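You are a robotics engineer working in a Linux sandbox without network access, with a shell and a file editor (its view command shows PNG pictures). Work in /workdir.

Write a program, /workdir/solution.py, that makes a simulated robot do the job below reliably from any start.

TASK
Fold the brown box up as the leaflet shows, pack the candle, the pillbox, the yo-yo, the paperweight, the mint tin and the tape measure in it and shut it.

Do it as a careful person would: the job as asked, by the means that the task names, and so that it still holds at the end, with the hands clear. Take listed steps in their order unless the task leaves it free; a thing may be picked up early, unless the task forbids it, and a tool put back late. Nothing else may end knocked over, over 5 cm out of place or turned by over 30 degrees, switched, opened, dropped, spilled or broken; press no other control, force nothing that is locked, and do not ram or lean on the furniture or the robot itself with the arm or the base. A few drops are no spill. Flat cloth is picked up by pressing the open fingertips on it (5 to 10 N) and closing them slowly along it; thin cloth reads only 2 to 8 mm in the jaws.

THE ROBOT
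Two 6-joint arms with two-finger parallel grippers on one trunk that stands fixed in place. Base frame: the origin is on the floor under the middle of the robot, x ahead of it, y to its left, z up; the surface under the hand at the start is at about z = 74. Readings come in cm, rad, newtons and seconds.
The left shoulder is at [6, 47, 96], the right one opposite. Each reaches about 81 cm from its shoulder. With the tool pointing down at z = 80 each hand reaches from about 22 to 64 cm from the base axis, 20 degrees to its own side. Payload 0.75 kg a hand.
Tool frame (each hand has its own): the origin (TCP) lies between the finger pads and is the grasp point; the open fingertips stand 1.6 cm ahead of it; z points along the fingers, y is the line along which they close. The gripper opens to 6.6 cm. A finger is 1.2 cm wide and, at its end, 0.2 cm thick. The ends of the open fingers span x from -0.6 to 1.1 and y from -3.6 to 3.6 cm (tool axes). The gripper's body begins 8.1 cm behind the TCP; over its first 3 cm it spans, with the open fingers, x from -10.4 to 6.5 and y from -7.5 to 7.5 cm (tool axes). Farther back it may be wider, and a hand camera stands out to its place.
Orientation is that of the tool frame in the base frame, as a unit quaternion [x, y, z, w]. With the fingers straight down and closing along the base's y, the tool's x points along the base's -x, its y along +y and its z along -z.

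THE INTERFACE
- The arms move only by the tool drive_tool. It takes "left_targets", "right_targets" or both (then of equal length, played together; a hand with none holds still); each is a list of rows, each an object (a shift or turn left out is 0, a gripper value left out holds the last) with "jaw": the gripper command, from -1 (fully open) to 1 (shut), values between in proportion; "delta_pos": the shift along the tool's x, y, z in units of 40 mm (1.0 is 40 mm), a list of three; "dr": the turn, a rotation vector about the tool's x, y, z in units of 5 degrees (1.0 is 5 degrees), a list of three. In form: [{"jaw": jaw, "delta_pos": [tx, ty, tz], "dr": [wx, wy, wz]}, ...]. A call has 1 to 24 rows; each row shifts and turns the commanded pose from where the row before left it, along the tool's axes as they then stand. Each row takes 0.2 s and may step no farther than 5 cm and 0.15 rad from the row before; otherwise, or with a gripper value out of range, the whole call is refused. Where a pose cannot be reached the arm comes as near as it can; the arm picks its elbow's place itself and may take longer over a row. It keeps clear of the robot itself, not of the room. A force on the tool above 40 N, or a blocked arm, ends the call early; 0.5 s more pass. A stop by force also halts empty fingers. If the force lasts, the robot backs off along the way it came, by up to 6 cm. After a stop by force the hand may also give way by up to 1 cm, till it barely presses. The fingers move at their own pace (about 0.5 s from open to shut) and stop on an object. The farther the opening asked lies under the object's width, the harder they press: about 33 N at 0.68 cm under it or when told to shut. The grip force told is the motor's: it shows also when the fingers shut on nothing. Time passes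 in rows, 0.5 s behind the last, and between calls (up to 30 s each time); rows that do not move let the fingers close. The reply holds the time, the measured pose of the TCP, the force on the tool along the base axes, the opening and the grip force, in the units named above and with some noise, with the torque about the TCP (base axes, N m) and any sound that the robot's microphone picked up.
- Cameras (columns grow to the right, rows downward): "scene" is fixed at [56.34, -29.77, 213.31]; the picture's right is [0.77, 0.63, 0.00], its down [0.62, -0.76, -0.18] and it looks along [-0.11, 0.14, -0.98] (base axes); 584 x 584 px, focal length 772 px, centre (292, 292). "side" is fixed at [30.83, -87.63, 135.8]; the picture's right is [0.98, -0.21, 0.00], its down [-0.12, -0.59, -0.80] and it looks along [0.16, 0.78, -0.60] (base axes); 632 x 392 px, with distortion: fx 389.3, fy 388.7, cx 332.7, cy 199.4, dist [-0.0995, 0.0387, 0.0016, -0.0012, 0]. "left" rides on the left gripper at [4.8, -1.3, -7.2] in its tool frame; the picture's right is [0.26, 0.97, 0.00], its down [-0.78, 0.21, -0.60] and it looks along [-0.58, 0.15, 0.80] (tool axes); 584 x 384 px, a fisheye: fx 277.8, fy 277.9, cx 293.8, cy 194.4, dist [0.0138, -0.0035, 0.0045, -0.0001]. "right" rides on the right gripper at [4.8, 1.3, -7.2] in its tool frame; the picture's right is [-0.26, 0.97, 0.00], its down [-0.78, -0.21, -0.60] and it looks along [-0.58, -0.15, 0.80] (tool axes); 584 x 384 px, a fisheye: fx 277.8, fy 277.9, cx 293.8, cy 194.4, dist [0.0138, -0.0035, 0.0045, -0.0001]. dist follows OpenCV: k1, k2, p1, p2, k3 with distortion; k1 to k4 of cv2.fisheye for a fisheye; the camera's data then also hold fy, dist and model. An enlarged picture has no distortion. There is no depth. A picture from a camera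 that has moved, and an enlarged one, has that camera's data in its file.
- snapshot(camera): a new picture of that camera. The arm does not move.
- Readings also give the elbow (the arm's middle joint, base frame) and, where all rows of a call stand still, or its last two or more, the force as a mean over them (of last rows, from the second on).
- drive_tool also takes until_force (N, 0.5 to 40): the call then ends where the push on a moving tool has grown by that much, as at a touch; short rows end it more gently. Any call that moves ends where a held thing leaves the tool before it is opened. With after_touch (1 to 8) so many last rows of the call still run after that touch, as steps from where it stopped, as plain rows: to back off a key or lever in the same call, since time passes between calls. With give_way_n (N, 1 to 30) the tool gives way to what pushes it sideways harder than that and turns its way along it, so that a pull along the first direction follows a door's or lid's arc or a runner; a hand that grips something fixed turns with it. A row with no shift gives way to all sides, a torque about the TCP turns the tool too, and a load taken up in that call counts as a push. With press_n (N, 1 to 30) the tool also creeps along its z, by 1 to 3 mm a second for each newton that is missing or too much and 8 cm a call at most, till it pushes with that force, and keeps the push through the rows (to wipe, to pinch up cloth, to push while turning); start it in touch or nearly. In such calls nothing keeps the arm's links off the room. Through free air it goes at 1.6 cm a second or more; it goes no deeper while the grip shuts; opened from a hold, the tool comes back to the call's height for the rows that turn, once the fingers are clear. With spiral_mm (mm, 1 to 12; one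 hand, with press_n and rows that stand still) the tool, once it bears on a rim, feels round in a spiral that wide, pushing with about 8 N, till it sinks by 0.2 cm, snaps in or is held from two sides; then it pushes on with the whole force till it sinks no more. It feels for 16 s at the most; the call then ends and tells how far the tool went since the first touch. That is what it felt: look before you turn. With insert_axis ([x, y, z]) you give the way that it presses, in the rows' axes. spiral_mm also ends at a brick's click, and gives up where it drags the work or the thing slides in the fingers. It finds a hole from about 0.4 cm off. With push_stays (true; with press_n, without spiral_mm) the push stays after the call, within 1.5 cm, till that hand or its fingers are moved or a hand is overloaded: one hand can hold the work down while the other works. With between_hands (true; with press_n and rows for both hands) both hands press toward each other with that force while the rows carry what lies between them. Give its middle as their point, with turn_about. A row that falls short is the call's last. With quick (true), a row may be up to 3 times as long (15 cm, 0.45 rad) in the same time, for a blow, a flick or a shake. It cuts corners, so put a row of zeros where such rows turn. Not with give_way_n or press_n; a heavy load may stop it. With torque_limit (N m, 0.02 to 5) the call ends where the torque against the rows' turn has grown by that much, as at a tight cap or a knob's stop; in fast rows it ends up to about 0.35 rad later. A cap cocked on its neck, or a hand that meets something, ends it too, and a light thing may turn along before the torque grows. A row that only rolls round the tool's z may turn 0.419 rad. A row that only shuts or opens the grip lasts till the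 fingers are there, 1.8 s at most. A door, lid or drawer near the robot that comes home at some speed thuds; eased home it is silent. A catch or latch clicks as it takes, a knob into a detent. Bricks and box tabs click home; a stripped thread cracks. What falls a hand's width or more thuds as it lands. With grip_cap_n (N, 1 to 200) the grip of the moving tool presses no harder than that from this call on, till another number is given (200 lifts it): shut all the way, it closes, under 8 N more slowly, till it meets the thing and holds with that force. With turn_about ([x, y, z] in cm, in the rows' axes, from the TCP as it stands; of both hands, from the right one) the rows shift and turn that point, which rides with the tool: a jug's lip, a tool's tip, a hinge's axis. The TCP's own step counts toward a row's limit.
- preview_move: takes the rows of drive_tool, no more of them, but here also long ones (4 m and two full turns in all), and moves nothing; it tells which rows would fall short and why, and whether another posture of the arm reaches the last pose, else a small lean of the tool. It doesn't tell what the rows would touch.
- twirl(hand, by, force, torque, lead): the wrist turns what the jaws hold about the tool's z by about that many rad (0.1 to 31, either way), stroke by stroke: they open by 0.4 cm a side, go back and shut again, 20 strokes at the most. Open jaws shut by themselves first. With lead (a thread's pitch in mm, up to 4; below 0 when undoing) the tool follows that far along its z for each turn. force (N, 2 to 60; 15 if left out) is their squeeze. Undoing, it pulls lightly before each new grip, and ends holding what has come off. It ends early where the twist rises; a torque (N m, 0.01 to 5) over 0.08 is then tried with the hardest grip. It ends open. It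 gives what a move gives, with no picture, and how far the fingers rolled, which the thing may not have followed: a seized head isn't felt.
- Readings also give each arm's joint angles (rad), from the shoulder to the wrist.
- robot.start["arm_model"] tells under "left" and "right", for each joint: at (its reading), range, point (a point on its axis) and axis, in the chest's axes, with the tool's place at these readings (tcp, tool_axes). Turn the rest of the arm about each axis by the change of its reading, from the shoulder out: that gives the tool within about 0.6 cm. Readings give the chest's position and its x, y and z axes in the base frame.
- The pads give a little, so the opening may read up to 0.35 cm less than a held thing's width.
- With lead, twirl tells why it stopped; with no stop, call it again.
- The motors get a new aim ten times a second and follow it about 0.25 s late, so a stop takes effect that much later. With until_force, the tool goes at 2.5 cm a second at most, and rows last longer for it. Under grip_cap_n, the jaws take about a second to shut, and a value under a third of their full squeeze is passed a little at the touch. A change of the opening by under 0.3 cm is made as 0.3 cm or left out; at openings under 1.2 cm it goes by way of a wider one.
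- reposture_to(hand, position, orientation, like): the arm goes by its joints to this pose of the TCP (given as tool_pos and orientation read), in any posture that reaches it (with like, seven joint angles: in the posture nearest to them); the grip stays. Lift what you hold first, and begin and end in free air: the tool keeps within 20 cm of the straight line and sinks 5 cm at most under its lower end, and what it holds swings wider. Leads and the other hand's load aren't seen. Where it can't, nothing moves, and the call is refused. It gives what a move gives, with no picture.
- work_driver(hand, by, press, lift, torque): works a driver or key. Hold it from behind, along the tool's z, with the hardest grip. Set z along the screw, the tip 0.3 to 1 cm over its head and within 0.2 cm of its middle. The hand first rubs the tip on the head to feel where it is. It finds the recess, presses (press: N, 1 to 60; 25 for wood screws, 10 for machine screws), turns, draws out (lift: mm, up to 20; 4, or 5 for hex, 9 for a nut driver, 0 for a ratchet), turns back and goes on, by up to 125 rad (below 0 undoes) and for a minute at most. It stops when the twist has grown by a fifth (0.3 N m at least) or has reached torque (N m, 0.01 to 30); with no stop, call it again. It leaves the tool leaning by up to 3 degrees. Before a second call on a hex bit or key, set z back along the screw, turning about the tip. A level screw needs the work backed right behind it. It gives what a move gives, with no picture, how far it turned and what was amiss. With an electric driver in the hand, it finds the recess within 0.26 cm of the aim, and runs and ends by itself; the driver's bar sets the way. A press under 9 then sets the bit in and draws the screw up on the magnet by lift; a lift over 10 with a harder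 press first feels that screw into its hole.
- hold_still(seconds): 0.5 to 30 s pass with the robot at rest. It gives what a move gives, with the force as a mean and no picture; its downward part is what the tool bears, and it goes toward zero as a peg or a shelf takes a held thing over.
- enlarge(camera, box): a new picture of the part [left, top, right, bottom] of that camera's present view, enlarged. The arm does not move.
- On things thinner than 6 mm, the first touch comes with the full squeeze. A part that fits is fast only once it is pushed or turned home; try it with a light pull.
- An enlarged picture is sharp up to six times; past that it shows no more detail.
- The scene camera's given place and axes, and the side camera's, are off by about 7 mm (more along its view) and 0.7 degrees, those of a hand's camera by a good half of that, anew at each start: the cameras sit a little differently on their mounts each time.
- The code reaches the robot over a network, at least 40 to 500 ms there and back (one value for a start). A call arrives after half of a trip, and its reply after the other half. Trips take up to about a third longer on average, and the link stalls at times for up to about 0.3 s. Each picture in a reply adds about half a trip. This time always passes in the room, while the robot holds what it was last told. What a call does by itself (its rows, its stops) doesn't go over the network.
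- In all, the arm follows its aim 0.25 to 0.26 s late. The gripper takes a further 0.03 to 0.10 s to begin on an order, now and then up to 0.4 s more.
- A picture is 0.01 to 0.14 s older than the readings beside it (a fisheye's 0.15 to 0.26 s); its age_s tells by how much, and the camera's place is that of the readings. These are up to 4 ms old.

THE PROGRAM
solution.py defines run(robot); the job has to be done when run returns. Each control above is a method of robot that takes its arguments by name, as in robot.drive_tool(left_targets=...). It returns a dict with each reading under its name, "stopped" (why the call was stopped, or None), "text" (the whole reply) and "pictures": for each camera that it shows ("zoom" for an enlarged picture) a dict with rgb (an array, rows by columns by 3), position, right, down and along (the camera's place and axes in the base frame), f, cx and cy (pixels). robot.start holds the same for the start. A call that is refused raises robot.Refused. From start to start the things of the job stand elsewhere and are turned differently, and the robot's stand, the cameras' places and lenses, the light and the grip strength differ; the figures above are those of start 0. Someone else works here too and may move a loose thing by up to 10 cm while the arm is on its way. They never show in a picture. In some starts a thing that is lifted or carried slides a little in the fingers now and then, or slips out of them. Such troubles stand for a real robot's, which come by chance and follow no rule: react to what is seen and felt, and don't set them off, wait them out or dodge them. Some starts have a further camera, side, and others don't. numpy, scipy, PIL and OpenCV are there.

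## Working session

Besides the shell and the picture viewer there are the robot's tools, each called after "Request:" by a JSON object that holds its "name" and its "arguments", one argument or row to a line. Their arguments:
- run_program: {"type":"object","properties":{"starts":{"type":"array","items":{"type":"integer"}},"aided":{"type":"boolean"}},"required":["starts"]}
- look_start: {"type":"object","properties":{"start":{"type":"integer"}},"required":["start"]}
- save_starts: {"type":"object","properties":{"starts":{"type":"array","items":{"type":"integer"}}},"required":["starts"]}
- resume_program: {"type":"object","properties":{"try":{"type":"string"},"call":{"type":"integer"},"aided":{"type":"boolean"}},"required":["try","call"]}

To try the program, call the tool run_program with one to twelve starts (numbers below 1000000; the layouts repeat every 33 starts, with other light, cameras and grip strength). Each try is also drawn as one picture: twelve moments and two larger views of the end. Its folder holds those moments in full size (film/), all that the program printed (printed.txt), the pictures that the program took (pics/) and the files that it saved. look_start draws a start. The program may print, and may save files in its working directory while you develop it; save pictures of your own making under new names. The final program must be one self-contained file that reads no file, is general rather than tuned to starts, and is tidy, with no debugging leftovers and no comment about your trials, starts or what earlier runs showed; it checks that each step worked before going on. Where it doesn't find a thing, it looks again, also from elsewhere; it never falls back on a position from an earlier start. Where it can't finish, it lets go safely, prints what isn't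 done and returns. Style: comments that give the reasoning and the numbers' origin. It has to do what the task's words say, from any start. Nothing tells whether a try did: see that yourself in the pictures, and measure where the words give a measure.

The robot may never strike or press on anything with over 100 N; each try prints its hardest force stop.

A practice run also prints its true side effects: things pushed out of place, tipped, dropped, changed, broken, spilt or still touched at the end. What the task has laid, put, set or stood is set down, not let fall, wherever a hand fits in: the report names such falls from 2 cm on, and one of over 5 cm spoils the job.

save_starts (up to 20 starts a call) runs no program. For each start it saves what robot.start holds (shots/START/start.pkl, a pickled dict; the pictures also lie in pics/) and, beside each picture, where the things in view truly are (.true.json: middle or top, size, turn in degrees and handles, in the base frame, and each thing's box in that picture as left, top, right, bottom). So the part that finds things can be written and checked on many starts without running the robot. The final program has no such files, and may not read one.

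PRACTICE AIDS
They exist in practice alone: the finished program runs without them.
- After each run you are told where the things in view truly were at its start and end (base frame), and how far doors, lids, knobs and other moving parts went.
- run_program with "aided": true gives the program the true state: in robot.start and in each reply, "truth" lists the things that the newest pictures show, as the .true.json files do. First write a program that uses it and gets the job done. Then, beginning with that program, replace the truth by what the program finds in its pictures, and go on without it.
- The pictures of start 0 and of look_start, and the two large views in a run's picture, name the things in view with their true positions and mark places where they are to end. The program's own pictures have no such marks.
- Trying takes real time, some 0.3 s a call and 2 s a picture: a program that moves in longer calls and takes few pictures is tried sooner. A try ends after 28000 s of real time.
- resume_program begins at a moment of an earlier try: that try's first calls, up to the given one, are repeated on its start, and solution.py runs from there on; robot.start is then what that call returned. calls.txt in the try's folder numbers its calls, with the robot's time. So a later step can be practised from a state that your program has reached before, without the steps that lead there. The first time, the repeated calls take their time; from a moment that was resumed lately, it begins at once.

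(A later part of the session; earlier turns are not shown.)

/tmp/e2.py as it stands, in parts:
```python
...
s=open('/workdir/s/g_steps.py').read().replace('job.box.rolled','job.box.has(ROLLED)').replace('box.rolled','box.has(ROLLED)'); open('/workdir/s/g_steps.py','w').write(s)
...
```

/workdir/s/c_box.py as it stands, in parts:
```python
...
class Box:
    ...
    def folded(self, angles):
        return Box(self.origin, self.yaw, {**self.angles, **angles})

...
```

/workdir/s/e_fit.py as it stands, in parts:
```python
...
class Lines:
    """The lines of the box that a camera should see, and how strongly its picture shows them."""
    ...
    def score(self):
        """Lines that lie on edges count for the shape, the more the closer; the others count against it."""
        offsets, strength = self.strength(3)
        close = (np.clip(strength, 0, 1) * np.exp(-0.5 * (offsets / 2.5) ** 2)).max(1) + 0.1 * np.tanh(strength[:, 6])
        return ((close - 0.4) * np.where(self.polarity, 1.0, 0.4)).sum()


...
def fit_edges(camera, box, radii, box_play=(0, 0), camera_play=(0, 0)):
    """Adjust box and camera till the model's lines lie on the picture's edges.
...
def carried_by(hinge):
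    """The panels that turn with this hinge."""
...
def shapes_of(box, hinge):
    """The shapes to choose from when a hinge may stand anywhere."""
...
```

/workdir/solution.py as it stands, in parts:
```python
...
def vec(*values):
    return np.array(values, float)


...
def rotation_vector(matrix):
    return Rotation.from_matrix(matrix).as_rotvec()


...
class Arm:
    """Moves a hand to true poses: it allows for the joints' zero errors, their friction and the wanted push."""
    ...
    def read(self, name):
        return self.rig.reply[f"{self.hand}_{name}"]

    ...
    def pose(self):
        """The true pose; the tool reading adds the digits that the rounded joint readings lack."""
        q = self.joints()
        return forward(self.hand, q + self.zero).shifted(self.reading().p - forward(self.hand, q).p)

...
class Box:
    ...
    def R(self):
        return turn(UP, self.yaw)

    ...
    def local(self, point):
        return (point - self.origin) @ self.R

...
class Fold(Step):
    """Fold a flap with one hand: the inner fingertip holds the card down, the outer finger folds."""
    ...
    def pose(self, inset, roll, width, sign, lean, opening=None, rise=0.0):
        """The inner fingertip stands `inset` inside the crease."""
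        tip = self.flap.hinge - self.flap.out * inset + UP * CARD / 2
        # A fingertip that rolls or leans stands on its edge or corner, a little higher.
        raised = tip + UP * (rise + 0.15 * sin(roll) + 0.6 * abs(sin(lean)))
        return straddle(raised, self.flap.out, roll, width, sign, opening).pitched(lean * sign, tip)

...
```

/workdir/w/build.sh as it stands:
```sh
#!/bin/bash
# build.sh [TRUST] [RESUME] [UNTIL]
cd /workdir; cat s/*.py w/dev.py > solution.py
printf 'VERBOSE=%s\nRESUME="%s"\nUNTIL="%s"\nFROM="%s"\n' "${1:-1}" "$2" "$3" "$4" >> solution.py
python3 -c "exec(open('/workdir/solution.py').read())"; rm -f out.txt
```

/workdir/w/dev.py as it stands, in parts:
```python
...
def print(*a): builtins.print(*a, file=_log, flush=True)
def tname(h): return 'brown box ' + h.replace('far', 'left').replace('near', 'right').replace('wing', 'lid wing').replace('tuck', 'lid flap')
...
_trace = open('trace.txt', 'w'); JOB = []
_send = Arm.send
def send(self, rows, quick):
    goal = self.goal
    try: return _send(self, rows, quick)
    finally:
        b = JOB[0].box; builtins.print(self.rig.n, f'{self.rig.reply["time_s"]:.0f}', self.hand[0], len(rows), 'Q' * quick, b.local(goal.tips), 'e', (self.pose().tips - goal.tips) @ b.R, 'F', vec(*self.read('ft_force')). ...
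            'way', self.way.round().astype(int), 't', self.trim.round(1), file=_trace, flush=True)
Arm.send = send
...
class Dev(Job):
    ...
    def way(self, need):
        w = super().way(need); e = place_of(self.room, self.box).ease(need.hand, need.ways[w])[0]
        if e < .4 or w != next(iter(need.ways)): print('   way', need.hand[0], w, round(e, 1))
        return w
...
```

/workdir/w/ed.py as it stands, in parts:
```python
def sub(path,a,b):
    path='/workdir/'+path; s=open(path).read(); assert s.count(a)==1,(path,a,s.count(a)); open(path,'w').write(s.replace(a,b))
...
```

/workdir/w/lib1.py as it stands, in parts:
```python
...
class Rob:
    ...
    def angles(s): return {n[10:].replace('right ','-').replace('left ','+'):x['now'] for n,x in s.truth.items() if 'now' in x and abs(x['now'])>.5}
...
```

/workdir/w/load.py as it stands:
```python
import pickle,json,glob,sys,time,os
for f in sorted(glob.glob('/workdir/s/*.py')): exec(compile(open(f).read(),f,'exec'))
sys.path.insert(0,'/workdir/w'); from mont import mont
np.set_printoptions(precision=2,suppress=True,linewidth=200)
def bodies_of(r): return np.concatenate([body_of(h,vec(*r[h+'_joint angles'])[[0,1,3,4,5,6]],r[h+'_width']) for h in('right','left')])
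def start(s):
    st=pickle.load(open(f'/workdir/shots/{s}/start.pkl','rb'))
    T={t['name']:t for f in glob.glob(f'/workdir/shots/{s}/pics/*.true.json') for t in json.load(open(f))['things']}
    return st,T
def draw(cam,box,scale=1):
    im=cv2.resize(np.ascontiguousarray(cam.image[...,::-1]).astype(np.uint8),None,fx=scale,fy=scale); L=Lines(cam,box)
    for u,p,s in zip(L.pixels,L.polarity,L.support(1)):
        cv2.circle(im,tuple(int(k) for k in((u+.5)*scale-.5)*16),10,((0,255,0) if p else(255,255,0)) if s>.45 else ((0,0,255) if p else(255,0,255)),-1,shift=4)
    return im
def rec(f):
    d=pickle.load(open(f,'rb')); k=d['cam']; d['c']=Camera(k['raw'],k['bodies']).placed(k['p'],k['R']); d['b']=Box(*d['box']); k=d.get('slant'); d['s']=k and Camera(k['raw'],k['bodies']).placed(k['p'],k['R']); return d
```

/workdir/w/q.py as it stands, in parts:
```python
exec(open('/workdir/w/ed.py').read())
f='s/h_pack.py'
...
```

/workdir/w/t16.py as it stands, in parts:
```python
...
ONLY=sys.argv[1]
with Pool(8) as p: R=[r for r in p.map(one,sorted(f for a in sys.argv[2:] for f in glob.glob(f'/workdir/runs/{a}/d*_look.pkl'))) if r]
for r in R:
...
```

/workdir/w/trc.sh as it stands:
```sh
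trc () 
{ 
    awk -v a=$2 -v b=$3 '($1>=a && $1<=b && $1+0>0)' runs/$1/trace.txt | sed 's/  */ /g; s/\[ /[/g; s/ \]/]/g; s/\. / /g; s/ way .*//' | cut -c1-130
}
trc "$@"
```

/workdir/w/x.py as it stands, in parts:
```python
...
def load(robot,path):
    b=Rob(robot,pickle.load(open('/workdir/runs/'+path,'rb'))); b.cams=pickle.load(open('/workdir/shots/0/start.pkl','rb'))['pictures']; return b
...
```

View /workdir/w/m.png

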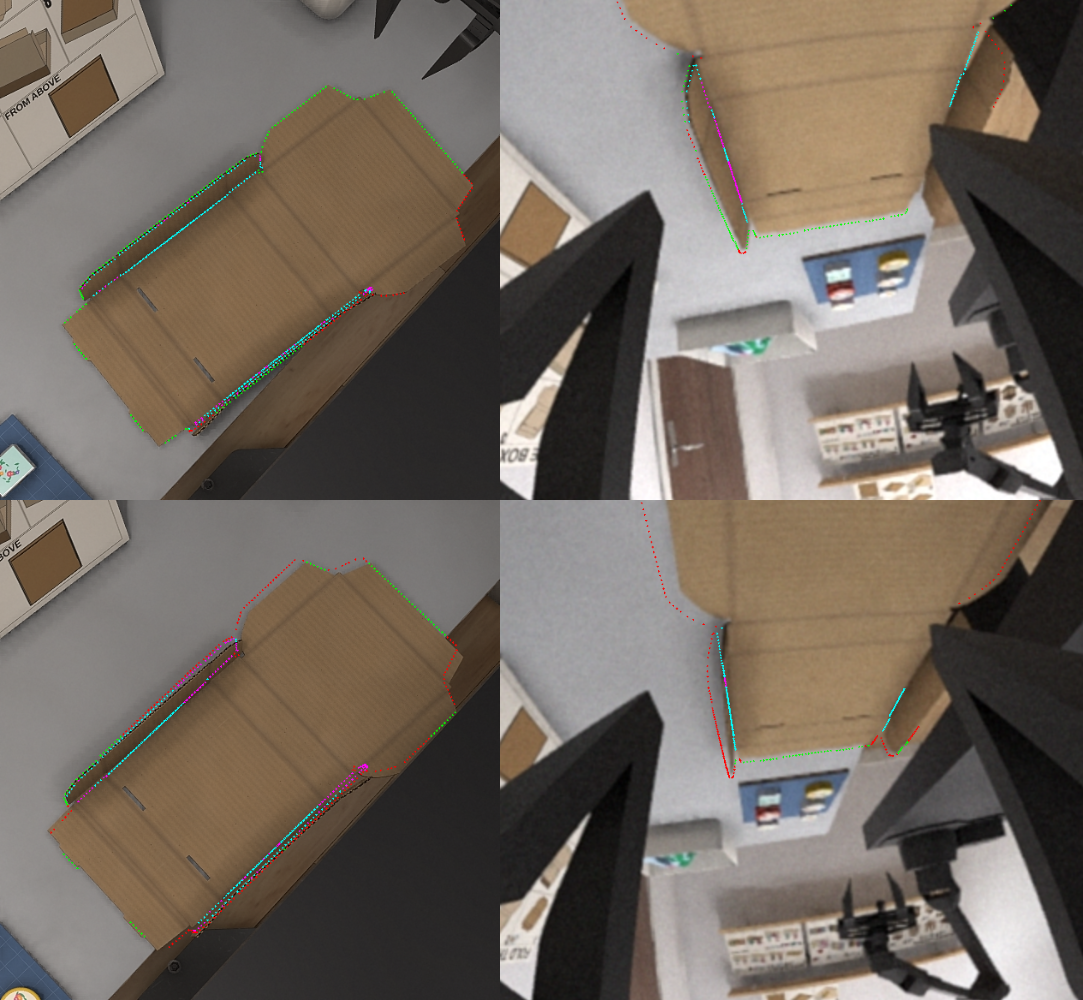

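```bash
cd /workdir; w/trc.sh 080_start17 122 143; echo; w/trc.sh 080_start17 183 246 | grep -v Q; for r in runs/079_start{2,5,6,8} runs/080_start{11,12,13,14,18}; do echo $r; grep -A12 'folding the .* side' $r/out.txt | grep look | head -6 | cut -c1-70; done
```

```text
122 189 r 20 Q [-11.38 -0.02 9.] e [-0.1 -0.31 -0.25] F [-6 -8 2.] p0 w6.6/6.6 f0.1
123 191 r 2 Q [-11.38 -0.02 7.4] e [-0.01 -0.23 -0.22] F [1 2 5.] p0 w6.6/6.6 f0.0
125 193 r 3 [-11.38 -0.1 0.9] e [-0.01 -0.11 -0.22] F [0 1 4.] p0 w6.6/6.6 f0.0
126 194 r 1 [-11.38 -0.1 0.9] e [-0.03 -0.12 -0.18] F [0 -0 -8.] p0 w6.6/6.6 f0.0
127 195 r 1 [-11.38 -0.1 0.9] e [-0.05 0.04 0.02] F [-0 -1 -9.] p0 w6.6/6.6 f0.0
128 196 r 1 [-11.38 -0.02 0.4] e [-0.19 -0.1 0.01] F [-6 -10 8.] p5 w6.6/6.58 f0.0
129 197 r 2 [-11.38 -0.02 0.4] e [-0.13 -0.02 0.02] F [-2 -4 10.] p8 w6.6/6.58 f0.1
130 198 r 2 [-11.38 -0.02 0.4] e [-0.13 -0.02 0.02] F [-6 -9 17.] p19 w6.6/6.58 f0.2
131 199 r 2 [-11.38 -0.02 0.4] e [-0.11 -0.02 0.02] F [1 -1 23.] p24 w6.6/6.55 f0.0
132 200 r 3 [-11.02 -0.02 0.4] e [-0.17 -0.05 0.04] F [-7 -8 20.] p24 w5.1/5.91 f8.0
133 202 r 5 [-10.69 -0.02 1.18] e [-0.18 -0.06 -0.04] F [-10 -10 22.] p24 w4.6/5.47 f8.4
134 204 r 5 [-10.09 -0.03 1.72] e [-0.21 -0.06 -0.] F [-12 -12 24.] p24 w3.9/4.79 f7.3
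135 206 r 5 [-9.38 -0.03 1.94] e [-0.2 0.04 -0.22] F [-12 -10 24.] p23 w3.6/3.49 f0.0
136 208 r 5 [-8.67 -0.03 1.17] e [-0.22 0.02 -0.16] F [-9 -9 23.] p23 w1.8/1.56 f0.1
137 210 r 5 [-8.34 -0.03 0.8] e [-0.35 0.01 -0.02] F [-14 -13 29.] p23 w0.8/1.03 f16.2
138 212 r 1 [-8.37 -0.03 0.84] e [-0.29 0 -0.1] F [-12 -9 23.] p17 w0.6/0.97 f20.2
139 213 r 2 [-8.37 -0.03 1.24] e [-0.24 -0.07 -0.19] F [7 6 -8.] p0 w0.6/0.94 f19.7
140 215 r 8 [-11.27 -0.09 1.69] e [-0.09 0.21 0.03] F [9 10 -7.] p0 w6.6/6.6 f0.1
141 220 r 20 Q [-0.07 -22.74 16.76] e [-0.04 0.01 0.04] F [11 2 -2.] p0 w6.6/6.6 f0.0
142 222 r 5 Q [-0.22 -27.92 18.] e [-0.08 0.1 0.09] F [10 -1 -3.] p0 w6.6/6.6 f0.1

186 309 r 3 [11.7 0 0.8] e [-0.13 0 -0.11] F [3 2 3.] p0 w6.6/6.6 f0.0
187 310 r 1 [11.7 0 0.8] e [-0.11 0.02 -0.16] F [-20 -13 2.] p0 w6.6/6.6 f0.1
188 311 r 1 [11.7 0 0.8] e [0.05 -0.16 -0.09] F [-19 -13 2.] p0 w6.6/6.6 f0.0
189 312 r 1 [11.7 0 0.3] e [0.16 -0.14 -0.12] F [5 5 7.] p5 w6.6/6.6 f0.0
190 314 r 2 [11.7 0 0.3] e [0.16 -0.14 -0.14] F [15 10 10.] p8 w6.6/6.6 f0.0
191 315 r 2 [11.7 0 0.3] e [0.16 -0.15 -0.13] F [4 2 18.] p19 w6.6/6.6 f0.1
192 316 r 2 [11.7 0 0.3] e [0.16 -0.14 -0.13] F [5 2 19.] p23 w6.6/6.6 f0.1
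193 317 r 2 [11.7 0 0.3] e [0.16 -0.15 -0.13] F [4 2 20.] p26 w6.6/6.58 f0.1
194 319 r 3 [11.39 -0 0.3] e [0.08 -0.15 -0.14] F [10 7 22.] p26 w5.2/5.7 f8.5
195 320 r 5 [10.97 -0 1.15] e [0.2 -0.13 -0.09] F [14 10 19.] p26 w4.9/5.4 f8.8
196 322 r 5 [10.4 0 1.79] e [0.35 -0.08 -0.04] F [12 9 16.] p26 w4.3/4.71 f6.0
197 324 r 3 [9.9 0 1.96] e [0.66 -0.22 -0.03] F [10 7 18.] p26 w3.9/4.09 f4.4
198 325 r 3 [9.9 0 2.36] e [0.68 -0.29 -0.48] F [3 5 -0.] p0 w3.9/3.92 f3.5
199 326 r 3 [9.9 0 2.36] e [0.22 -0.16 -0.05] F [9 10 -9.] p0 w3.9/3.89 f3.3
200 329 r 8 [11.59 -0 1.59] e [0.25 -0.22 0.01] F [-15 -10 2.] p0 w6.6/6.55 f0.0
208 350 r 3 [10.92 -0 1.06] e [-0.01 0.01 -0.34] F [-2 -1 4.] p0 w6.6/6.55 f0.1
209 351 r 1 [10.92 -0 1.06] e [-0.1 -0.05 -0.22] F [14 10 -7.] p0 w6.6/6.55 f0.0
210 352 r 1 [10.92 -0 1.06] e [-0.03 0.02 0.04] F [-1 -0 -7.] p0 w6.6/6.55 f0.0
211 352 r 1 [10.92 -0 0.56] e [-0.1 -0.06 -0.1] F [-3 -2 4.] p5 w6.6/6.54 f0.0
212 354 r 2 [10.92 -0 0.56] e [-0.09 -0.06 -0.11] F [-2 -1 9.] p8 w6.6/6.55 f0.1
213 355 r 2 [10.92 -0 0.56] e [-0.09 -0.07 -0.11] F [5 4 18.] p20 w6.6/6.54 f0.1
214 356 r 2 [10.92 -0 0.56] e [-0.09 -0.06 -0.12] F [-7 -4 20.] p23 w6.6/6.54 f0.0
215 367 r 3 [10.65 0 0.54] e [0.04 -0.1 -0.14] F [8 5 20.] p23 w5.2/6.17 f8.8
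216 369 r 5 [10.2 -0 1.2] e [0.17 -0.11 -0.07] F [3 2 16.] p23 w4.6/5.33 f6.3
217 371 r 5 [9.51 -0 1.56] e [0.51 -0.23 -0.02] F [12 10 14.] p23 w3.7/4.39 f5.5
218 373 r 5 [8.82 0 1.62] e [0.88 -0.43 0.08] F [7 3 16.] p23 w3.1/3.54 f8.7
219 375 r 5 [8.23 -0 1.08] e [1.23 -0.42 0.99] F [2 2 29.] p23 w1.5/2.88 f18.8
220 376 r 2 [8.23 -0 1.48] e [0.43 -0.08 1.07] F [4 5 0.] p0 w1.5/1.48 f6.0
221 379 r 8 [10.82 -0 1.59] e [0.19 -0.2 0.2] F [-13 -11 3.] p0 w6.6/6.57 f0.1
229 399 r 3 [10.38 0 1.35] e [-0.1 -0.16 -0.04] F [3 2 4.] p0 w6.6/6.57 f0.0
230 400 r 1 [10.38 0 1.35] e [0.03 -0.03 -0.08] F [-12 -10 2.] p0 w6.6/6.57 f0.1
231 401 r 1 [10.38 0 0.85] e [0.09 0.12 -0.1] F [2 1 8.] p5 w6.6/6.57 f0.2
232 402 r 2 [10.38 0 0.85] e [0.09 0.13 -0.1] F [-9 -8 11.] p8 w6.6/6.55 f0.0
233 403 r 2 [10.38 0 0.85] e [0.09 0.12 -0.1] F [-1 -0 16.] p18 w6.6/6.54 f0.0
234 404 r 2 [10.38 0 0.85] e [0.07 0.11 -0.12] F [-7 -7 21.] p24 w6.6/6.51 f0.0
235 406 r 3 [10.23 0 0.83] e [-0.22 0.15 -0.18] F [7 8 23.] p24 w5.5/5.5 f1.2
236 407 r 5 [9.29 0 1.23] e [0.16 0.14 -0.07] F [10 10 20.] p24 w4.7/4.58 f0.1
237 409 r 5 [8.6 0 1.37] e [0.26 0.2 0.02] F [4 5 22.] p24 w3.6/3.74 f0.1
238 411 r 5 [8.15 0 1.4] e [0.2 0.23 -0.09] F [4 4 20.] p24 w2.7/2.64 f0.1
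239 413 r 5 [7.64 -0 0.93] e [0.53 0.2 0.1] F [4 1 20.] p24 w1.5/1.54 f7.8
240 414 r 2 [7.52 0 0.81] e [0.66 0.17 0.18] F [8 4 21.] p24 w1.1/1.54 f2.1
241 416 r 2 [7.52 0 1.21] e [0.39 0.01 0.41] F [3 4 1.] p0 w1.1/1.06 f1.0
242 417 r 1 [7.52 0 1.21] e [0.3 -0.03 0.25] F [6 8 -3.] p0 w1.1/1.08 f0.6
243 419 r 8 [10.31 -0 1.59] e [-0.02 -0.06 -0.07] F [-11 -10 3.] p0 w6.6/6.57 f0.2
runs/079_start2
  look 101 t140 [43.5 -8.4] -8 err [-0.2  0.2  0.6] ns6
  look 128 t189 [43.7 -8.4] -9 err [-0.1  0.1  0.3] ns27
  look 161 t249 [42.  -9.7] -12 err [-0.2  0.1  0.4] nfe0/-5
  look 187 t297 [41.3 -9.9] -12 err [-0.1  0.1  0.9] fs30 nfe0/-5
  look 208 t337 [38.9 -9.1] -11 err [-0.2  0.1  0.3] fs45 nfe0/-5
runs/079_start5
  look 102 t126 [ 41.9 -11.8] 11 err [ 1.  -0.1  0.8] ns30
  look 123 t160 [ 42.8 -11.3] 11 err [ 1.  -0.   0.6] ns81 nfe0/-11 nb
  look 135 t181 [ 42.1 -12. ] -8 err [ 1.  -0.  -0.2] nfe0/-11
  look 160 t225 [ 41.9 -12.2] -8 err [ 0.9 -0.   0.8] fs12 nfe0/-11
  look 182 t263 [ 39.9 -12.2] -7 err [ 0.9 -0.1  0.6] fs48 nfe0/-11
runs/079_start6
  look 114 t154 [ 37.6 -16.4] 26 err [0.4 0.6 1.1] ns0
  look 130 t178 [ 41.1 -16.1] 26 err [0.4 0.7 0.9] 
  look 149 t210 [ 40.4 -16.5] 26 err [0.4 0.7 1.4] ns0/0
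  look 203 t302 [ 40.9 -15.9] -7 err [0.4 0.7 1. ] nbe0/-10
  look 228 t347 [ 40.9 -16.1] -8 err [0.5 0.6 1.2] fs20 nbe0/-10
  look 247 t380 [ 39.2 -15.8] -7 err [0.5 0.6 1.7] fs36 nbe0/-10
runs/079_start8
  look 103 t118 [ 46.3 -14.7] 0 err [-0.  -1.1 -1. ] ns28/28
  look 126 t152 [ 47.1 -14.6] 0 err [-0.1 -1.1 -1.1] ns80/82 nfe0/-9 n
  look 138 t170 [ 45.  -15.7] -12 err [-0.1 -1.1 -1.6] nfe0/-9 nbe0/-9
  look 163 t217 [ 44.8 -15.9] -12 err [-0.1 -1.1 -1.3] fs12 nfe0/-9 nb
  look 183 t250 [ 43.1 -15.5] -11 err [-0.1 -1.1 -1.4] fs33 nfe0/-9 nb
runs/080_start11
  look 131 t171 [ 44.  -19.2] -29 err [0.7 0.2 1. ] fs21
  look 153 t206 [ 42.5 -18.9] -28 err [0.6 0.2 1. ] fs40
  look 175 t243 [ 42.4 -18.9] -29 err [0.7 0.2 1.2] fs80
  look 199 t286 [ 42.7 -19.1] -29 err [0.8 0.1 0.7] ns15
  look 219 t318 [ 44.4 -20. ] -30 err [0.8 0.2 1. ] ns36
  look 241 t354 [ 45.  -20.4] -30 err [0.7 0.2 1.1] ns80 nfe0/-9
runs/080_start12
  look 149 t197 [ 36.9 -21.5] 14 err [-0.9 -0.7 -0.9] fs15
  look 171 t232 [ 35. -22.] 13 err [-1.  -0.6 -0.5] fs36
  look 206 t295 [ 41.8 -24.1] -24 err [-0.9 -0.7 -1. ] fbe0/-9
  look 233 t338 [ 42.  -24.2] -24 err [-0.9 -0.8 -1.1] fbe0/-9 ns26
  look 257 t375 [ 42.7 -24.6] -24 err [-0.9 -0.7 -0.5] fbe0/-9 ns80
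runs/080_start13
  look 99 t137 [ 31.5 -13.2] -1 err [ 0.6  0.1 -0.5] fs20
  look 124 t180 [ 29.2 -13.2] -1 err [0.6 0.1 0.5] fs75
  look 142 t210 [ 27.5 -13.4] 1 err [0.6 0.1 0. ] fs81
  look 153 t241 [ 42.1 -12.9] 0 err [ 0.7 -0.  -0. ] 
  look 179 t286 [ 43.  -12.8] -1 err [ 0.8  0.1 -0.1] ns22
  look 202 t326 [ 43.5 -12.8] -1 err [0.7 0.1 0.2] ns84 nbe0/-22
runs/080_start14
  look 93 t120 [ 42.1 -12.8] -1 err [0.2 0.3 1. ] 
  look 118 t161 [ 42.5 -12.8] -1 err [0.2 0.3 0.7] ns27
  look 142 t200 [ 43.1 -12.9] -1 err [0.2 0.3 0.6] ns81 nfe0/-10 nbe0/
  look 153 t222 [ 42. -13.] -8 err [0.2 0.3 0.5] nfe0/-10 nbe0/-11
  look 176 t266 [ 41.8 -13.3] -8 err [0.2 0.4 0.6] fs39 nfe0/-10
  look 198 t305 [ 41.6 -13.6] -9 err [0.2 0.3 0.1] fs14 nfe0/-10
runs/080_start18
  look 114 t138 [ 42.8 -21.6] 17 err [-0.5  0.2 -0.5] ns0/0
  look 137 t172 [ 41.8 -22. ] 17 err [-0.5  0.2  0.1] ns8/0
  look 195 t267 [ 46.  -21.7] -15 err [-0.5  0.2 -0.6] nbe0/-18
  look 221 t312 [ 45.9 -21.8] -15 err [-0.4  0.2 -0.7] fs20 nbe0/-18
  look 242 t346 [ 43.9 -21.5] -14 err [-0.4  0.2 -0.9] fs43 nbe0/-18
  look 265 t383 [ 41.6 -20.8] -13 err [-0.6  0.3 -0.8] fs75 nbe0/-18
```

```bash
cd /workdir; cp -r s w/s_bak14a; cat w/trc.sh w/xbuild.sh w/ed.py; python3 - <<'E'
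exec(open('/workdir/w/ed.py').read())
sub('w/dev.py',"""            'way', self.way.round().astype(int), 't', self.trim.round(1), file=_trace, flush=True)""",
"""            *extra(self, b, goal), 'way', self.way.round().astype(int), 't', self.trim.round(1), file=_trace, flush=True)""")
sub('w/dev.py',"_send = Arm.send\n","""def extra(arm, b, goal):
    T = getattr(arm.rig, 'truth', None); st = getattr(JOB[0], 'step', None)
    if not T or 'brown box' not in T: return []
    h = st.hinges[-1] if st and st.hinges else 'lid'
    return ['r', (np.degrees(rotation_vector(arm.pose().R @ goal.R.T)) @ b.R).round(1), 'box', b.local(vec(*T['brown box']['centre']))[:2].round(1), T['brown box'].get('tilt'), T.get(tname(h), {}).get('now')]
_send = Arm.send
""")
E
cat > w/e_pinch.py <<'E'
_follow = Arm.follow
def follow(self, poses, quick=False):
    poses = list(poses)
    if self.cap < 100 and not quick and getattr(JOB[0], 'slow', 0):
        for k in range(0, len(poses), 2): _follow(self, poses[k:k + 2])
    else: _follow(self, poses, quick)
Arm.follow = follow
_pinch = Fold.pinch
def pinch(self, job, arm):
    job.slow = 1
    try: _pinch(self, job, arm)
    finally: job.slow = 0
Fold.pinch = pinch
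E
w/build.sh 1 080_start17/state_144.pkl turning ""; cat w/e_pinch.py >> solution.py
```

```text
trc () 
{ 
    awk -v a=$2 -v b=$3 '($1>=a && $1<=b && $1+0>0)' runs/$1/trace.txt | sed 's/  */ /g; s/\[ /[/g; s/ \]/]/g; s/\. / /g; s/ way .*//' | cut -c1-130
}
trc "$@"
#!/bin/bash
# xbuild.sh RESUME EXPFILE [python assignments]: run exp(job) after loading a state
cd /workdir; w/build.sh 1 "$1" ""; cat "$2" >> solution.py; echo "$3" >> solution.py
cat >> solution.py <<'F'
def run(robot):
    try: exp(Dev(robot))
    except SystemExit: pass
    except Exception: print(traceback.format_exc()[-900:])
F
python3 -c "exec(open('/workdir/solution.py').read())"; rm -f out.txt
def sub(path,a,b):
    path='/workdir/'+path; s=open(path).read(); assert s.count(a)==1,(path,a,s.count(a)); open(path,'w').write(s.replace(a,b))
def cut(path,a,b,new):
    path='/workdir/'+path; s=open(path).read(); assert s.count(a)==1,(a,s.count(a)); i=s.index(a); j=s.index(b,i) if b else len(s); open(path,'w').write(s[:i]+new+s[j:])
```

Request:
{"name": "resume_program", "arguments": {
  "try": "080_start17",
  "call": 144,
  "aided": true
}}

```text
start 17: the program ran to its end; ended at 401 s after 99 calls; force stops 0; side effects: none; picture: runs/081_start17/film.png
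truly, at the start (base frame, cm): brown box middle [44.5, -6.4, 74.1], turned 171.0 degrees; candle middle [41.1, 40.5, 76.2], turned 176.0 degrees; brown box inside top [44.4, -6.5, 74.3], turned 171.0 degrees; pillbox middle [32.1, 41.1, 75.8], turned 176.0 degrees; yo-yo middle [40.5, 31.5, 76.2], turned 176.0 degrees; paperweight middle [31.6, 32.1, 75.9], turned 176.0 degrees; mint tin middle [40.0, 22.5, 75.7], turned 176.0 degrees; tape measure middle [31.0, 23.3, 75.7], turned 176.0 degrees; brown box right front ear middle [33.9, 6.6, 74.1], turned to -0.0 degrees (shut 90.0, open 0.0); brown box right side middle [32.2, -4.5, 74.1], turned to 0.0 degrees (shut 90.0, open 0.0); brown box front wall middle [46.1, 4.4, 74.1], turned to -0.0 degrees (shut 90.0, open 0.0); brown box wall top middle [46.5, 7.0, 74.1], turned to -0.0 degrees (shut 90.0, open 0.0); brown box inner wall middle [46.9, 9.5, 74.1], turned to 0.0 degrees (shut 90.0, open 0.0); blue kit board middle [36.1, 31.8, 74.4], turned 176.0 degrees; brown box right back ear middle [30.6, -15.2, 74.1], turned to 0.0 degrees (shut 90.0, open 0.0); brown box back wall middle [42.8, -17.2, 74.1], turned to -0.0 degrees (shut 90.0, open 0.0)
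truly, at the end (base frame, cm): brown box middle [38.7, -11.6, 74.2], turned 170.0 degrees; candle middle [41.1, 40.5, 76.2], turned 176.0 degrees; brown box inside top [38.7, -11.8, 74.3], turned 170.0 degrees; pillbox middle [32.1, 41.1, 75.8], turned 176.0 degrees; yo-yo middle [40.5, 31.5, 76.2], turned 176.0 degrees; paperweight middle [31.6, 32.1, 75.9], turned 176.0 degrees; mint tin middle [40.0, 22.5, 75.7], turned 176.0 degrees; tape measure middle [31.0, 23.3, 75.7], turned 176.0 degrees; brown box lid flap middle [33.3, -42.4, 74.2], turned to 0.0 degrees (shut 90.0, open 0.0); brown box lid middle [35.0, -32.6, 74.2], turned to -0.0 degrees (shut 90.0, open 0.0); blue kit board middle [36.1, 31.8, 74.4], turned 176.0 degrees; brown box left lid wing middle [46.2, -34.9, 74.2], turned to 0.0 degrees (shut 90.0, open 0.0); brown box left back ear middle [47.3, -24.2, 76.4], turned to -0.8 degrees (shut 90.0, open 0.0); brown box right lid wing middle [23.7, -30.9, 74.2], turned to 0.2 degrees (shut 90.0, open 0.0); brown box back wall middle [36.8, -22.4, 74.2], turned to 0.0 degrees (shut 90.0, open 0.0); brown box right back ear middle [26.2, -20.4, 76.3], turned to -8.2 degrees (shut 90.0, open 0.0)
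truly, parts that move: brown box right front ear turns from 90 (shut) to 0 (open) degrees: -0 at the start, -27.3 to -0 on the way, -8.2 at the end; brown box right side turns from 90 (shut) to 0 (open) degrees: 0 at the start, 0 to 145.7 on the way, 82.1 at the end; brown box front wall turns from 90 (shut) to 0 (open) degrees: -0 at the start, -0 to 0.7 on the way, 0 at the end; brown box wall top turns from 90 (shut) to 0 (open) degrees: -0 at the start, -0 to 0.1 on the way, 0.1 at the end; brown box inner wall turns from 90 (shut) to 0 (open) degrees: 0 at the start, 0 to 0.1 on the way, 0.1 at the end; brown box right back ear turns from 90 (shut) to 0 (open) degrees: 0 at the start, -27.3 to 0 on the way, -8.2 at the end; brown box back wall turns from 90 (shut) to 0 (open) degrees: -0 at the start, -1.1 to 0.1 on the way, 0 at the end; brown box lid turns from 90 (shut) to 0 (open) degrees: 0 at the start, -0.1 to 0.2 on the way, -0 at the end
```

```bash
cd /workdir; sed -i 's/cut -c1-130/cut -c1-170/' w/trc.sh; cat runs/081_start17/out.txt | grep look; w/trc.sh 081_start17 180 260 | grep -v 'Q\| p0 '
```

```text
  look 157 t247 [ 43.1 -12.1] -12 err [ 0.7 -0.4 -0. ] nbe0/-8
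  look 183 t297 [ 43.1 -12.5] -13 err [ 0.7 -0.5 -0.2] fs16 nbe0/-8
  look 210 t345 [ 41.3 -12.1] -13 err [ 0.7 -0.4  0.1] fs36 nbe0/-8
  look 243 t400 [ 39.4 -12.1] -10 err [ 0.7 -0.5 -0.3] fs78 nbe0/-8
190 313 r 1 [11.7 0 0.3] e [-0.07 -0.01 -0.1] F [-1 1 7.] p5 w6.6/6.6 f0.1 r [-0.4 0.1 -0.] box [-0.8 0.3] 0 19.2
191 314 r 2 [11.7 0 0.3] e [-0.07 0 -0.11] F [-6 -4 8.] p8 w6.6/6.6 f0.0 r [-0.4 0.2 0.1] box [-0.8 0.3] 0 19.2
192 316 r 2 [11.7 0 0.3] e [-0.05 -0 -0.11] F [12 7 16.] p20 w6.6/6.6 f0.0 r [-0.3 0.1 0.1] box [-0.8 0.3] 0 19.2
193 317 r 2 [11.7 0 0.3] e [-0.05 -0 -0.11] F [11 7 21.] p25 w6.6/6.6 f0.0 r [-0.3 0.1 0.1] box [-0.8 0.3] 0 19.2
194 318 r 2 [11.49 0 0.3] e [-0.2 0.01 -0.13] F [4 4 21.] p25 w5.7/5.91 f9.4 r [-0.5 0.5 0.1] box [-0.8 0.3] 0 19.2
195 319 r 1 [11.39 -0 0.3] e [-0.1 0.01 -0.12] F [14 9 21.] p25 w5.2/5.91 f9.8 r [-0.4 0.4 0.1] box [-0.8 0.3] 0 19.3
196 321 r 2 [11.28 -0 0.67] e [-0.05 0.01 -0.12] F [13 9 20.] p25 w5.1/5.8 f8.5 r [-0.2 0.6 0.2] box [-0.8 0.3] 0 29.0
197 322 r 2 [11.15 -0 1.02] e [-0.03 0.03 -0.14] F [11 7 20.] p25 w4.9/5.65 f8.3 r [-0.4 0.6 0.1] box [-0.8 0.3] 0 39.2
198 324 r 1 [11.07 0 1.18] e [-0.04 -0 -0.11] F [11 8 20.] p25 w4.9/5.55 f9.1 r [-0.7 0.4 -0.] box [-0.8 0.3] 0 44.4
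199 326 r 2 [10.84 -0 1.47] e [0.23 0.02 -0.09] F [13 9 18.] p25 w4.7/4.99 f7.4 r [-0.5 -0 0.4] box [-0.8 0.3] 0 52.9
200 327 r 2 [10.6 0 1.72] e [0.37 -0.11 -0.2] F [12 9 17.] p25 w4.5/4.59 f3.8 r [-0.3 0.3 0.] box [-1 0.2] 0 58.6
201 329 r 1 [10.46 -0 1.83] e [0.41 -0.15 -0.21] F [13 10 15.] p25 w4.3/4.46 f5.1 r [-0.4 0.1 0.1] box [-1.1 0.2] 0 62.4
202 330 r 2 [9.95 0 1.82] e [0.64 -0.21 -0.02] F [8 6 17.] p25 w4.1/4.19 f5.7 r [-0.1 0.3 -0.1] box [-1.4 0.1] 0 68.5
203 331 r 1 [9.81 -0 1.87] e [0.74 -0.27 -0.01] F [10 6 17.] p25 w3.9/4.02 f4.7 r [-0 0 0.2] box [-1.6 0.1] 0 70.0
217 361 r 1 [11.12 0 0.41] e [0.1 0.07 -0.01] F [4 2 4.] p5 w6.6/6.6 f0.1 r [-0.3 0 0.1] box [-0.8 0.3] 0 35.8
218 362 r 2 [11.12 0 0.41] e [0.1 0.06 -0.11] F [-14 -10 7.] p8 w6.6/6.58 f0.1 r [-0.5 0.2 -0.] box [-0.8 0.3] 0 35.8
219 363 r 2 [11.12 0 0.41] e [0.1 0.05 -0.13] F [6 4 16.] p20 w6.6/6.58 f0.1 r [-0.3 0.4 -0.] box [-0.8 0.4] 0 35.8
220 364 r 2 [11.12 0 0.41] e [0.12 0.06 -0.13] F [4 2 21.] p25 w6.6/6.58 f0.0 r [-0.2 0.3 -0.] box [-0.8 0.4] 0 35.8
221 365 r 2 [10.9 0 0.41] e [-0.07 0.08 -0.16] F [9 6 21.] p25 w5.6/5.74 f0.4 r [-0.5 0.7 0.1] box [-0.8 0.4] 0 35.8
222 367 r 1 [10.79 0 0.4] e [-0.16 0.09 -0.13] F [10 7 22.] p25 w5.1/5.31 f3.8 r [-0.4 0.6 0.2] box [-0.8 0.4] 0 43.8
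223 368 r 2 [10.35 -0 0.68] e [0.09 0.08 -0.11] F [13 8 16.] p25 w4.9/4.99 f0.0 r [0 0.5 -0.] box [-0.8 0.4] 0 55.5
224 370 r 2 [10.17 0 0.93] e [0.06 0.06 -0.11] F [12 10 17.] p25 w4.7/4.67 f0.1 r [-0.4 0.5 -0.3] box [-0.8 0.4] 0 65.8
225 371 r 1 [10.07 -0 1.04] e [0.14 0.06 -0.12] F [13 9 17.] p25 w4.5/4.67 f0.1 r [-0.1 0.8 -0.4] box [-0.8 0.4] 0 68.6
226 372 r 2 [9.82 0 1.22] e [0.15 0.07 -0.08] F [12 10 17.] p25 w4.2/4.3 f0.0 r [-0.2 0.7 -0.6] box [-0.8 0.4] 0 78.8
227 373 r 2 [9.57 -0 1.35] e [0.16 0.09 -0.06] F [12 10 15.] p25 w3.9/3.92 f0.1 r [0.1 0.6 -0.3] box [-0.8 0.3] 0 88.5
228 375 r 1 [9.43 0 1.39] e [0.1 0.08 -0.13] F [9 10 15.] p25 w3.7/3.52 f0.1 r [-0.2 0.7 -0.2] box [-0.8 0.3] 0 95.7
229 376 r 2 [9.11 -0 1.41] e [0.15 0.09 -0.08] F [8 7 15.] p25 w3.3/3.13 f0.2 r [0.1 0.6 -0.2] box [-0.8 0.3] 0 105.0
230 378 r 2 [9.02 -0 1.57] e [0.19 0.1 -0.06] F [3 1 16.] p25 w3.3/3.23 f0.0 r [0.1 0.4 0.3] box [-0.8 0.3] 0 107.8
231 380 r 1 [8.88 0 1.55] e [0.19 0.1 -0.05] F [7 6 17.] p25 w3.1/3.01 f0.0 r [-0 0.8 0.3] box [-0.8 0.3] 0 111.9
232 381 r 2 [8.63 -0 1.31] e [0.27 0.1 -0.05] F [4 1 19.] p25 w2.4/2.29 f0.2 r [-0.2 0.7 0.3] box [-0.8 0.3] 0 121.8
233 383 r 2 [8.37 0 1.02] e [0.29 0.07 -0.06] F [8 6 16.] p25 w1.6/1.4 f0.1 r [-0.3 0.6 0.4] box [-0.8 0.3] 0 133.9
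234 384 r 1 [8.28 0 0.93] e [0.37 0.06 0.] F [6 5 18.] p25 w1.4/1.3 f1.0 r [-0.2 0.5 0.5] box [-0.8 0.3] 0 135.4
235 386 r 2 [8.18 -0 0.81] e [0.45 0.05 0.08] F [6 3 19.] p25 w1.1/1.09 f7.1 r [-0.3 0.4 0.5] box [-0.8 0.3] 0 138.6
236 387 r 2 [8.07 -0 0.69] e [0.7 -0.11 0.16] F [8 4 18.] p25 w0.7/0.92 f8.2 r [-0.2 0.2 0.2] box [-0.8 0.3] 0 139.4
```

```bash
cd /workdir; w/trc.sh 081_start17 203 209; w/trc.sh 081_start17 236 242
```

```text
203 331 r 1 [9.81 -0 1.87] e [0.74 -0.27 -0.01] F [10 6 17.] p25 w3.9/4.02 f4.7 r [-0 0 0.2] box [-1.6 0.1] 0 70.0
204 333 r 2 [9.81 -0 2.27] e [-0.12 -0.18 0.] F [4 4 0.] p0 w3.9/3.93 f2.0 r [-0.7 0.3 0.1] box [-2.7 0.] 1 63.1
205 334 r 1 [9.81 -0 2.27] e [-0.05 0.04 0.2] F [-1 -2 -7.] p0 w3.9/3.92 f1.2 r [-0.5 0.4 -0.] box [-2.6 0.2] 1 62.5
206 336 r 8 [11.59 0 1.59] e [0.14 -0.13 0.23] F [-14 -10 2.] p0 w6.6/6.6 f0.0 r [-0.2 0.1 0.1] box [-2.6 0.2] 0 35.8
207 341 r 20 Q [8.08 -18.25 14.79] e [0.03 0.01 0.23] F [13 4 -2.] p0 w6.6/6.6 f0.1 r [-0.5 -0.2 -0.1] box [-2.6 0.2] 0 35.8
208 345 r 13 Q [0.82 -26.45 18.] e [-0.04 0.08 0.32] F [9 -0 -0.] p0 w6.6/6.6 f0.0 r [-0.2 -0.1 0.1] box [-2.6 0.2] 0 35.8
236 387 r 2 [8.07 -0 0.69] e [0.7 -0.11 0.16] F [8 4 18.] p25 w0.7/0.92 f8.2 r [-0.2 0.2 0.2] box [-0.8 0.3] 0 139.4
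237 389 r 2 [8.07 -0 1.09] e [0.22 -0.21 0.31] F [-1 -3 0.] p0 w0.7/0.72 f1.2 r [-0.8 0.1 0.4] box [-2 -0.2] 0 125.1
238 390 r 1 [8.07 -0 1.09] e [0.19 0.07 0.48] F [-3 -4 -3.] p0 w0.7/0.73 f1.8 r [-0.1 0.1 -0.1] box [-2 -0.] 0 124.3
239 392 r 8 [11.01 -0 1.59] e [0.17 -0.08 0.23] F [-13 -11 3.] p0 w6.6/6.6 f0.0 r [-0.1 0.1 -0.1] box [-2.7 -0.1] 0 79.9
240 397 r 20 Q [8.07 -19.53 14.73] e [0.05 0.04 -0.01] F [12 3 -4.] p0 w6.6/6.6 f0.0 r [0.1 -0.1 0.] box [-2.7 -0.1] 0 79.9
241 400 r 11 Q [2.52 -26.44 18.] e [0.07 0.03 0.09] F [11 0 -2.] p0 w6.6/6.6 f0.1 r [0 -0.2 -0.1] box [-2.7 -0.1] 0 79.9
```

```bash
cd /workdir; cat > w/t20.py <<'E'
exec(open('/workdir/w/load.py').read())
ims=[]
def at(run,n):
    for f in sorted(glob.glob(f'/workdir/runs/{run}/d*_look.pkl')):
        if pickle.load(open(f,'rb'))['n']==n: return rec(f)
for run,n in (('080_start13',624),('080_start18',773)):
    d=at(run,n); b=d['b']; h='near back ear'; sl=fit_edges(d['s'],b,(6,4,3),camera_play=(.25,.5)).camera
    for k in (0,3,30,60,66,75,84,90,93,96,102): print(k,[(round(Lines(c,b.folded({h:k}),carried_by(h)).score(),1),len(Lines(c,b.folded({h:k}),carried_by(h)).index)) for c in (d['c'],sl)])
    ims.append(np.hstack([cv2.resize(draw(d['c'],b.folded({h:94})),(500,500)),cv2.resize(draw(sl,b.folded({h:94}),2)[100:700,250:950],(583,500))]))
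cv2.imwrite('/workdir/w/m.png',np.vstack(ims))
E
python3 w/t20.py
```

```text
0 [(np.float64(6.7), 37), (np.float64(8.8), 36)]
3 [(np.float64(-0.4), 29), (np.float64(11.7), 35)]
30 [(np.float64(-3.5), 47), (np.float64(3.3), 48)]
60 [(np.float64(-2.2), 45), (np.float64(4.3), 32)]
66 [(np.float64(-1.6), 44), (np.float64(5.4), 31)]
75 [(np.float64(-0.2), 43), (np.float64(6.9), 29)]
84 [(np.float64(0.5), 43), (np.float64(5.6), 22)]
90 [(np.float64(2.7), 42), (np.float64(4.9), 21)]
93 [(np.float64(5.1), 42), (np.float64(5.0), 21)]
96 [(np.float64(4.9), 43), (np.float64(5.3), 21)]
102 [(np.float64(1.3), 36), (np.float64(4.3), 20)]
0 [(np.float64(-0.1), 8), (np.float64(10.6), 40)]
3 [(np.float64(7.4), 30), (np.float64(15.2), 40)]
30 [(np.float64(0.3), 50), (np.float64(4.1), 49)]
60 [(np.float64(6.3), 52), (np.float64(5.2), 43)]
66 [(np.float64(7.9), 52), (np.float64(7.0), 43)]
75 [(np.float64(7.1), 46), (np.float64(10.0), 43)]
84 [(np.float64(7.2), 43), (np.float64(10.4), 38)]
90 [(np.float64(5.6), 40), (np.float64(10.4), 36)]
93 [(np.float64(4.2), 40), (np.float64(9.9), 35)]
96 [(np.float64(1.7), 40), (np.float64(8.9), 33)]
102 [(np.float64(-0.8), 40), (np.float64(5.5), 29)]
```

View /workdir/w/m.png

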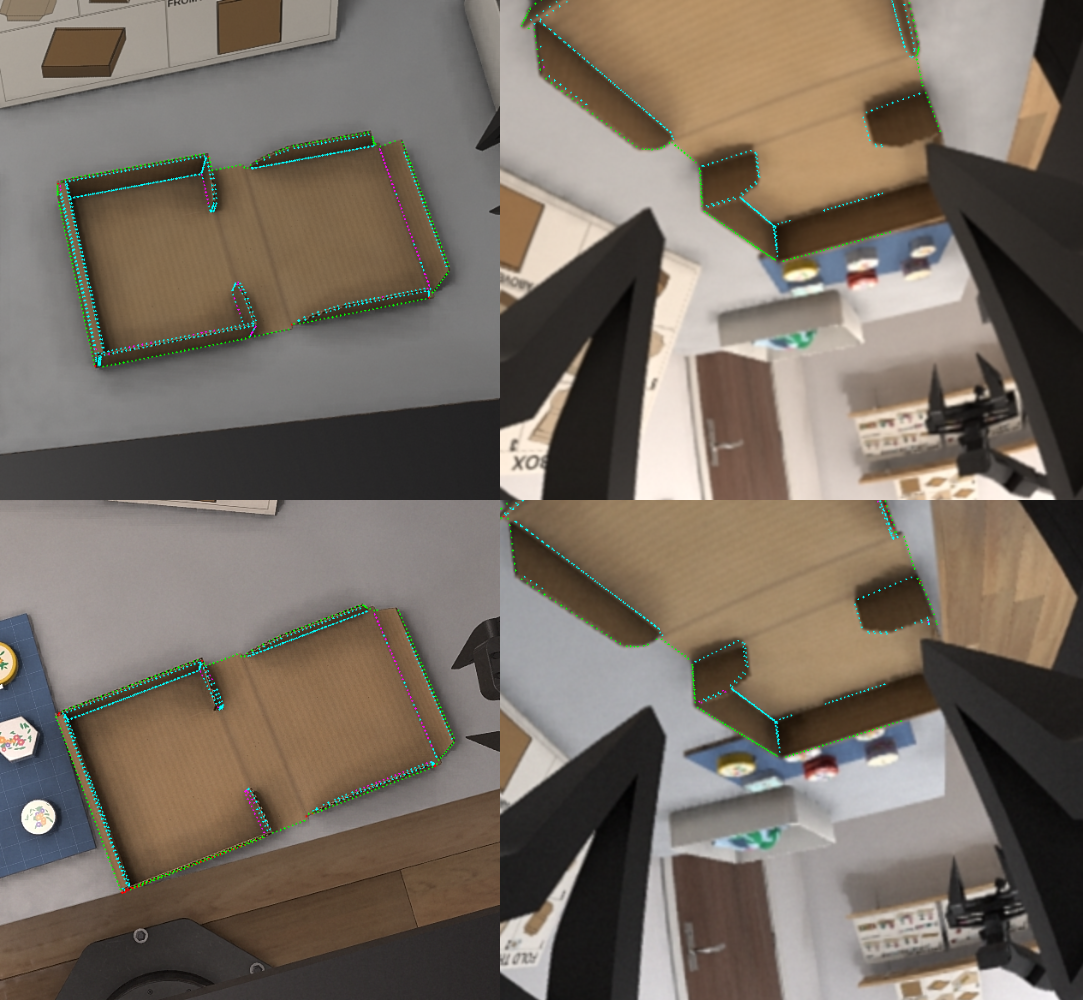

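```bash
cd /workdir; cat > w/t21.py <<'E'
exec(open('/workdir/w/load.py').read())
from multiprocessing import Pool
def tname(h): return 'brown box ' + h.replace('far', 'left').replace('near', 'right').replace('wing', 'lid wing').replace('tuck', 'lid flap')
def one(f):
    d=pickle.load(open(f,'rb')); out=[]
    if not d['hinges'] or not d['newest']: return out
    for h in d['hinges']:
        if ONLY not in h: continue
        T=d['truth']; t=T.get(tname(h),{}).get('now'); fresh=tname(h) in d['newest']
        d=rec(f); b=d['b']; sl=fit_edges(d['s'],b,(6,4,3),camera_play=(.25,.5)).camera
        S=shapes_of(b,h); A=np.array([s.angles[h] for s in S]); r=[]
        for pan in (carried_by(h),None):
            t0=time.time(); sc=np.array([sum(Lines(c,s,pan).score() for c in (d['c'],sl)) for s in S]); best=A[sc.argmax()]
            r+=[best, sc.max()-sc[abs(A-best)>20].max(), time.time()-t0]
        out.append((f[14:26],d['n'],h,t if fresh else None,b.angles[h],*r))
    return out
ONLY=sys.argv[1]
with Pool(2) as p: R=sum(p.map(one,sorted(f for a in sys.argv[2:] for f in glob.glob(f'/workdir/runs/{a}/d*_look.pkl'))),[])
for r in R:
    if abs(r[5]-r[8])>6 or r[9]<4 or (r[3] is not None and abs(r[3]-r[8])>7): print(*r[:5],'| part',r[5],round(r[6],1),'| all',r[8],round(r[9],1))
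print(len(R),np.mean([r[7] for r in R]),np.mean([r[10] for r in R]), 'margins',np.percentile([r[6] for r in R],[5,25,50]),np.percentile([r[9] for r in R],[5,25,50]))
E
time python3 w/t21.py ear "080*"
```

```text
080_start13/ 225 near front ear None 64.5 | part 66 3.9 | all 66 3.9
080_start13/ 624 near back ear 94.7 0 | part 0 5.4 | all 96 2.7
080_start13/ 643 near back ear 99.3 0 | part 0 4.3 | all 99 5.5
080_start13/ 664 near back ear 101.5 0 | part 0 4.6 | all 102 5.6
080_start13/ 685 near back ear 102.4 0 | part 0 5.6 | all 102 5.8
080_start14/ 564 near wing 0.1 7.5 | part 9 17.2 | all 9 27.1
080_start18/ 137 near side 0.0 7.5 | part 9 34.3 | all 9 41.6
080_start18/ 619 near wing -0.0 10.5 | part 12 2.8 | all 12 16.6
080_start18/ 773 far back ear 94.2 85.5 | part 84 10.0 | all 84 14.8
080_start18/ 773 near back ear 92.2 3 | part 3 4.1 | all 78 0.7
080_start18/ 795 far back ear 94.2 87 | part 87 11.1 | all 87 13.9
080_start18/ 795 near back ear 98.0 3 | part 3 3.8 | all 96 2.4
080_start18/ 815 far back ear 94.1 88.5 | part 87 11.1 | all 87 13.5
080_start18/ 815 near back ear 100.7 3 | part 3 1.8 | all 99 1.2
080_start18/ 837 far back ear 94.1 88.5 | part 87 11.3 | all 87 13.7
080_start18/ 837 near back ear 101.9 3 | part 3 4.9 | all 99 0.7
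83 0.48813272958778475 1.1497532947953926 margins [ 3.96 11.08 15.13] [ 2.81 13.23 17.88]
real	1m28.858s
user	2m18.726s
sys	0m0.491s
```

```bash
cd /workdir; time python3 w/t21.py side "080*" "079_start[25]"; python3 w/t21.py "wall" "080*" "079_start[259]"; python3 w/t21.py tuck "080*" "079*"
```

```text
080_start13/ 99 far side None 20 | part 21 27.2 | all 12 22.9
080_start14/ 176 far side None 39 | part 39 5.1 | all 39 0.6
080_start18/ 137 near side 0.0 7.5 | part 9 34.3 | all 9 41.6
77 0.48867351048952573 0.8127219336373466 margins [16.84 42.52 62.63] [17.31 41.61 61.4 ]
079_start9/d 786 back wall 29.3 91.5 | part 90 22.0 | all 30 138.1
080_start12/ 481 front wall None 90 | part 90 19.9 | all 60 4.7
080_start12/ 503 front wall None 90 | part 90 21.7 | all 60 3.2
080_start18/ 529 front wall None 90 | part 90 6.5 | all 36 12.8
42 2.2631679886863347 4.014737963676453 margins [14.67 21.95 43.24] [12.54 27.43 39.53]
079_start6/d 679 tuck 0.1 12 | part 12 67.3 | all 12 71.9
079_start6/d 699 tuck 0.1 12 | part 12 59.9 | all 12 64.6
079_start6/d 718 tuck 0.1 12 | part 12 56.2 | all 12 61.4
079_start6/d 741 tuck 6.9 13.5 | part 15 62.0 | all 15 64.3
079_start6/d 765 tuck 27.3 18 | part 18 69.4 | all 18 70.6
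079_start9/d 680 tuck 0.1 12 | part 12 63.8 | all 12 68.9
080_start11/ 579 tuck 27.4 13.5 | part 12 37.5 | all 12 39.4
30 0.47619555791219076 1.214126467704773 margins [36.92 57.16 64.92] [38.27 61.86 67.51]
real	0m56.527s
user	1m46.075s
sys	0m0.273s
```

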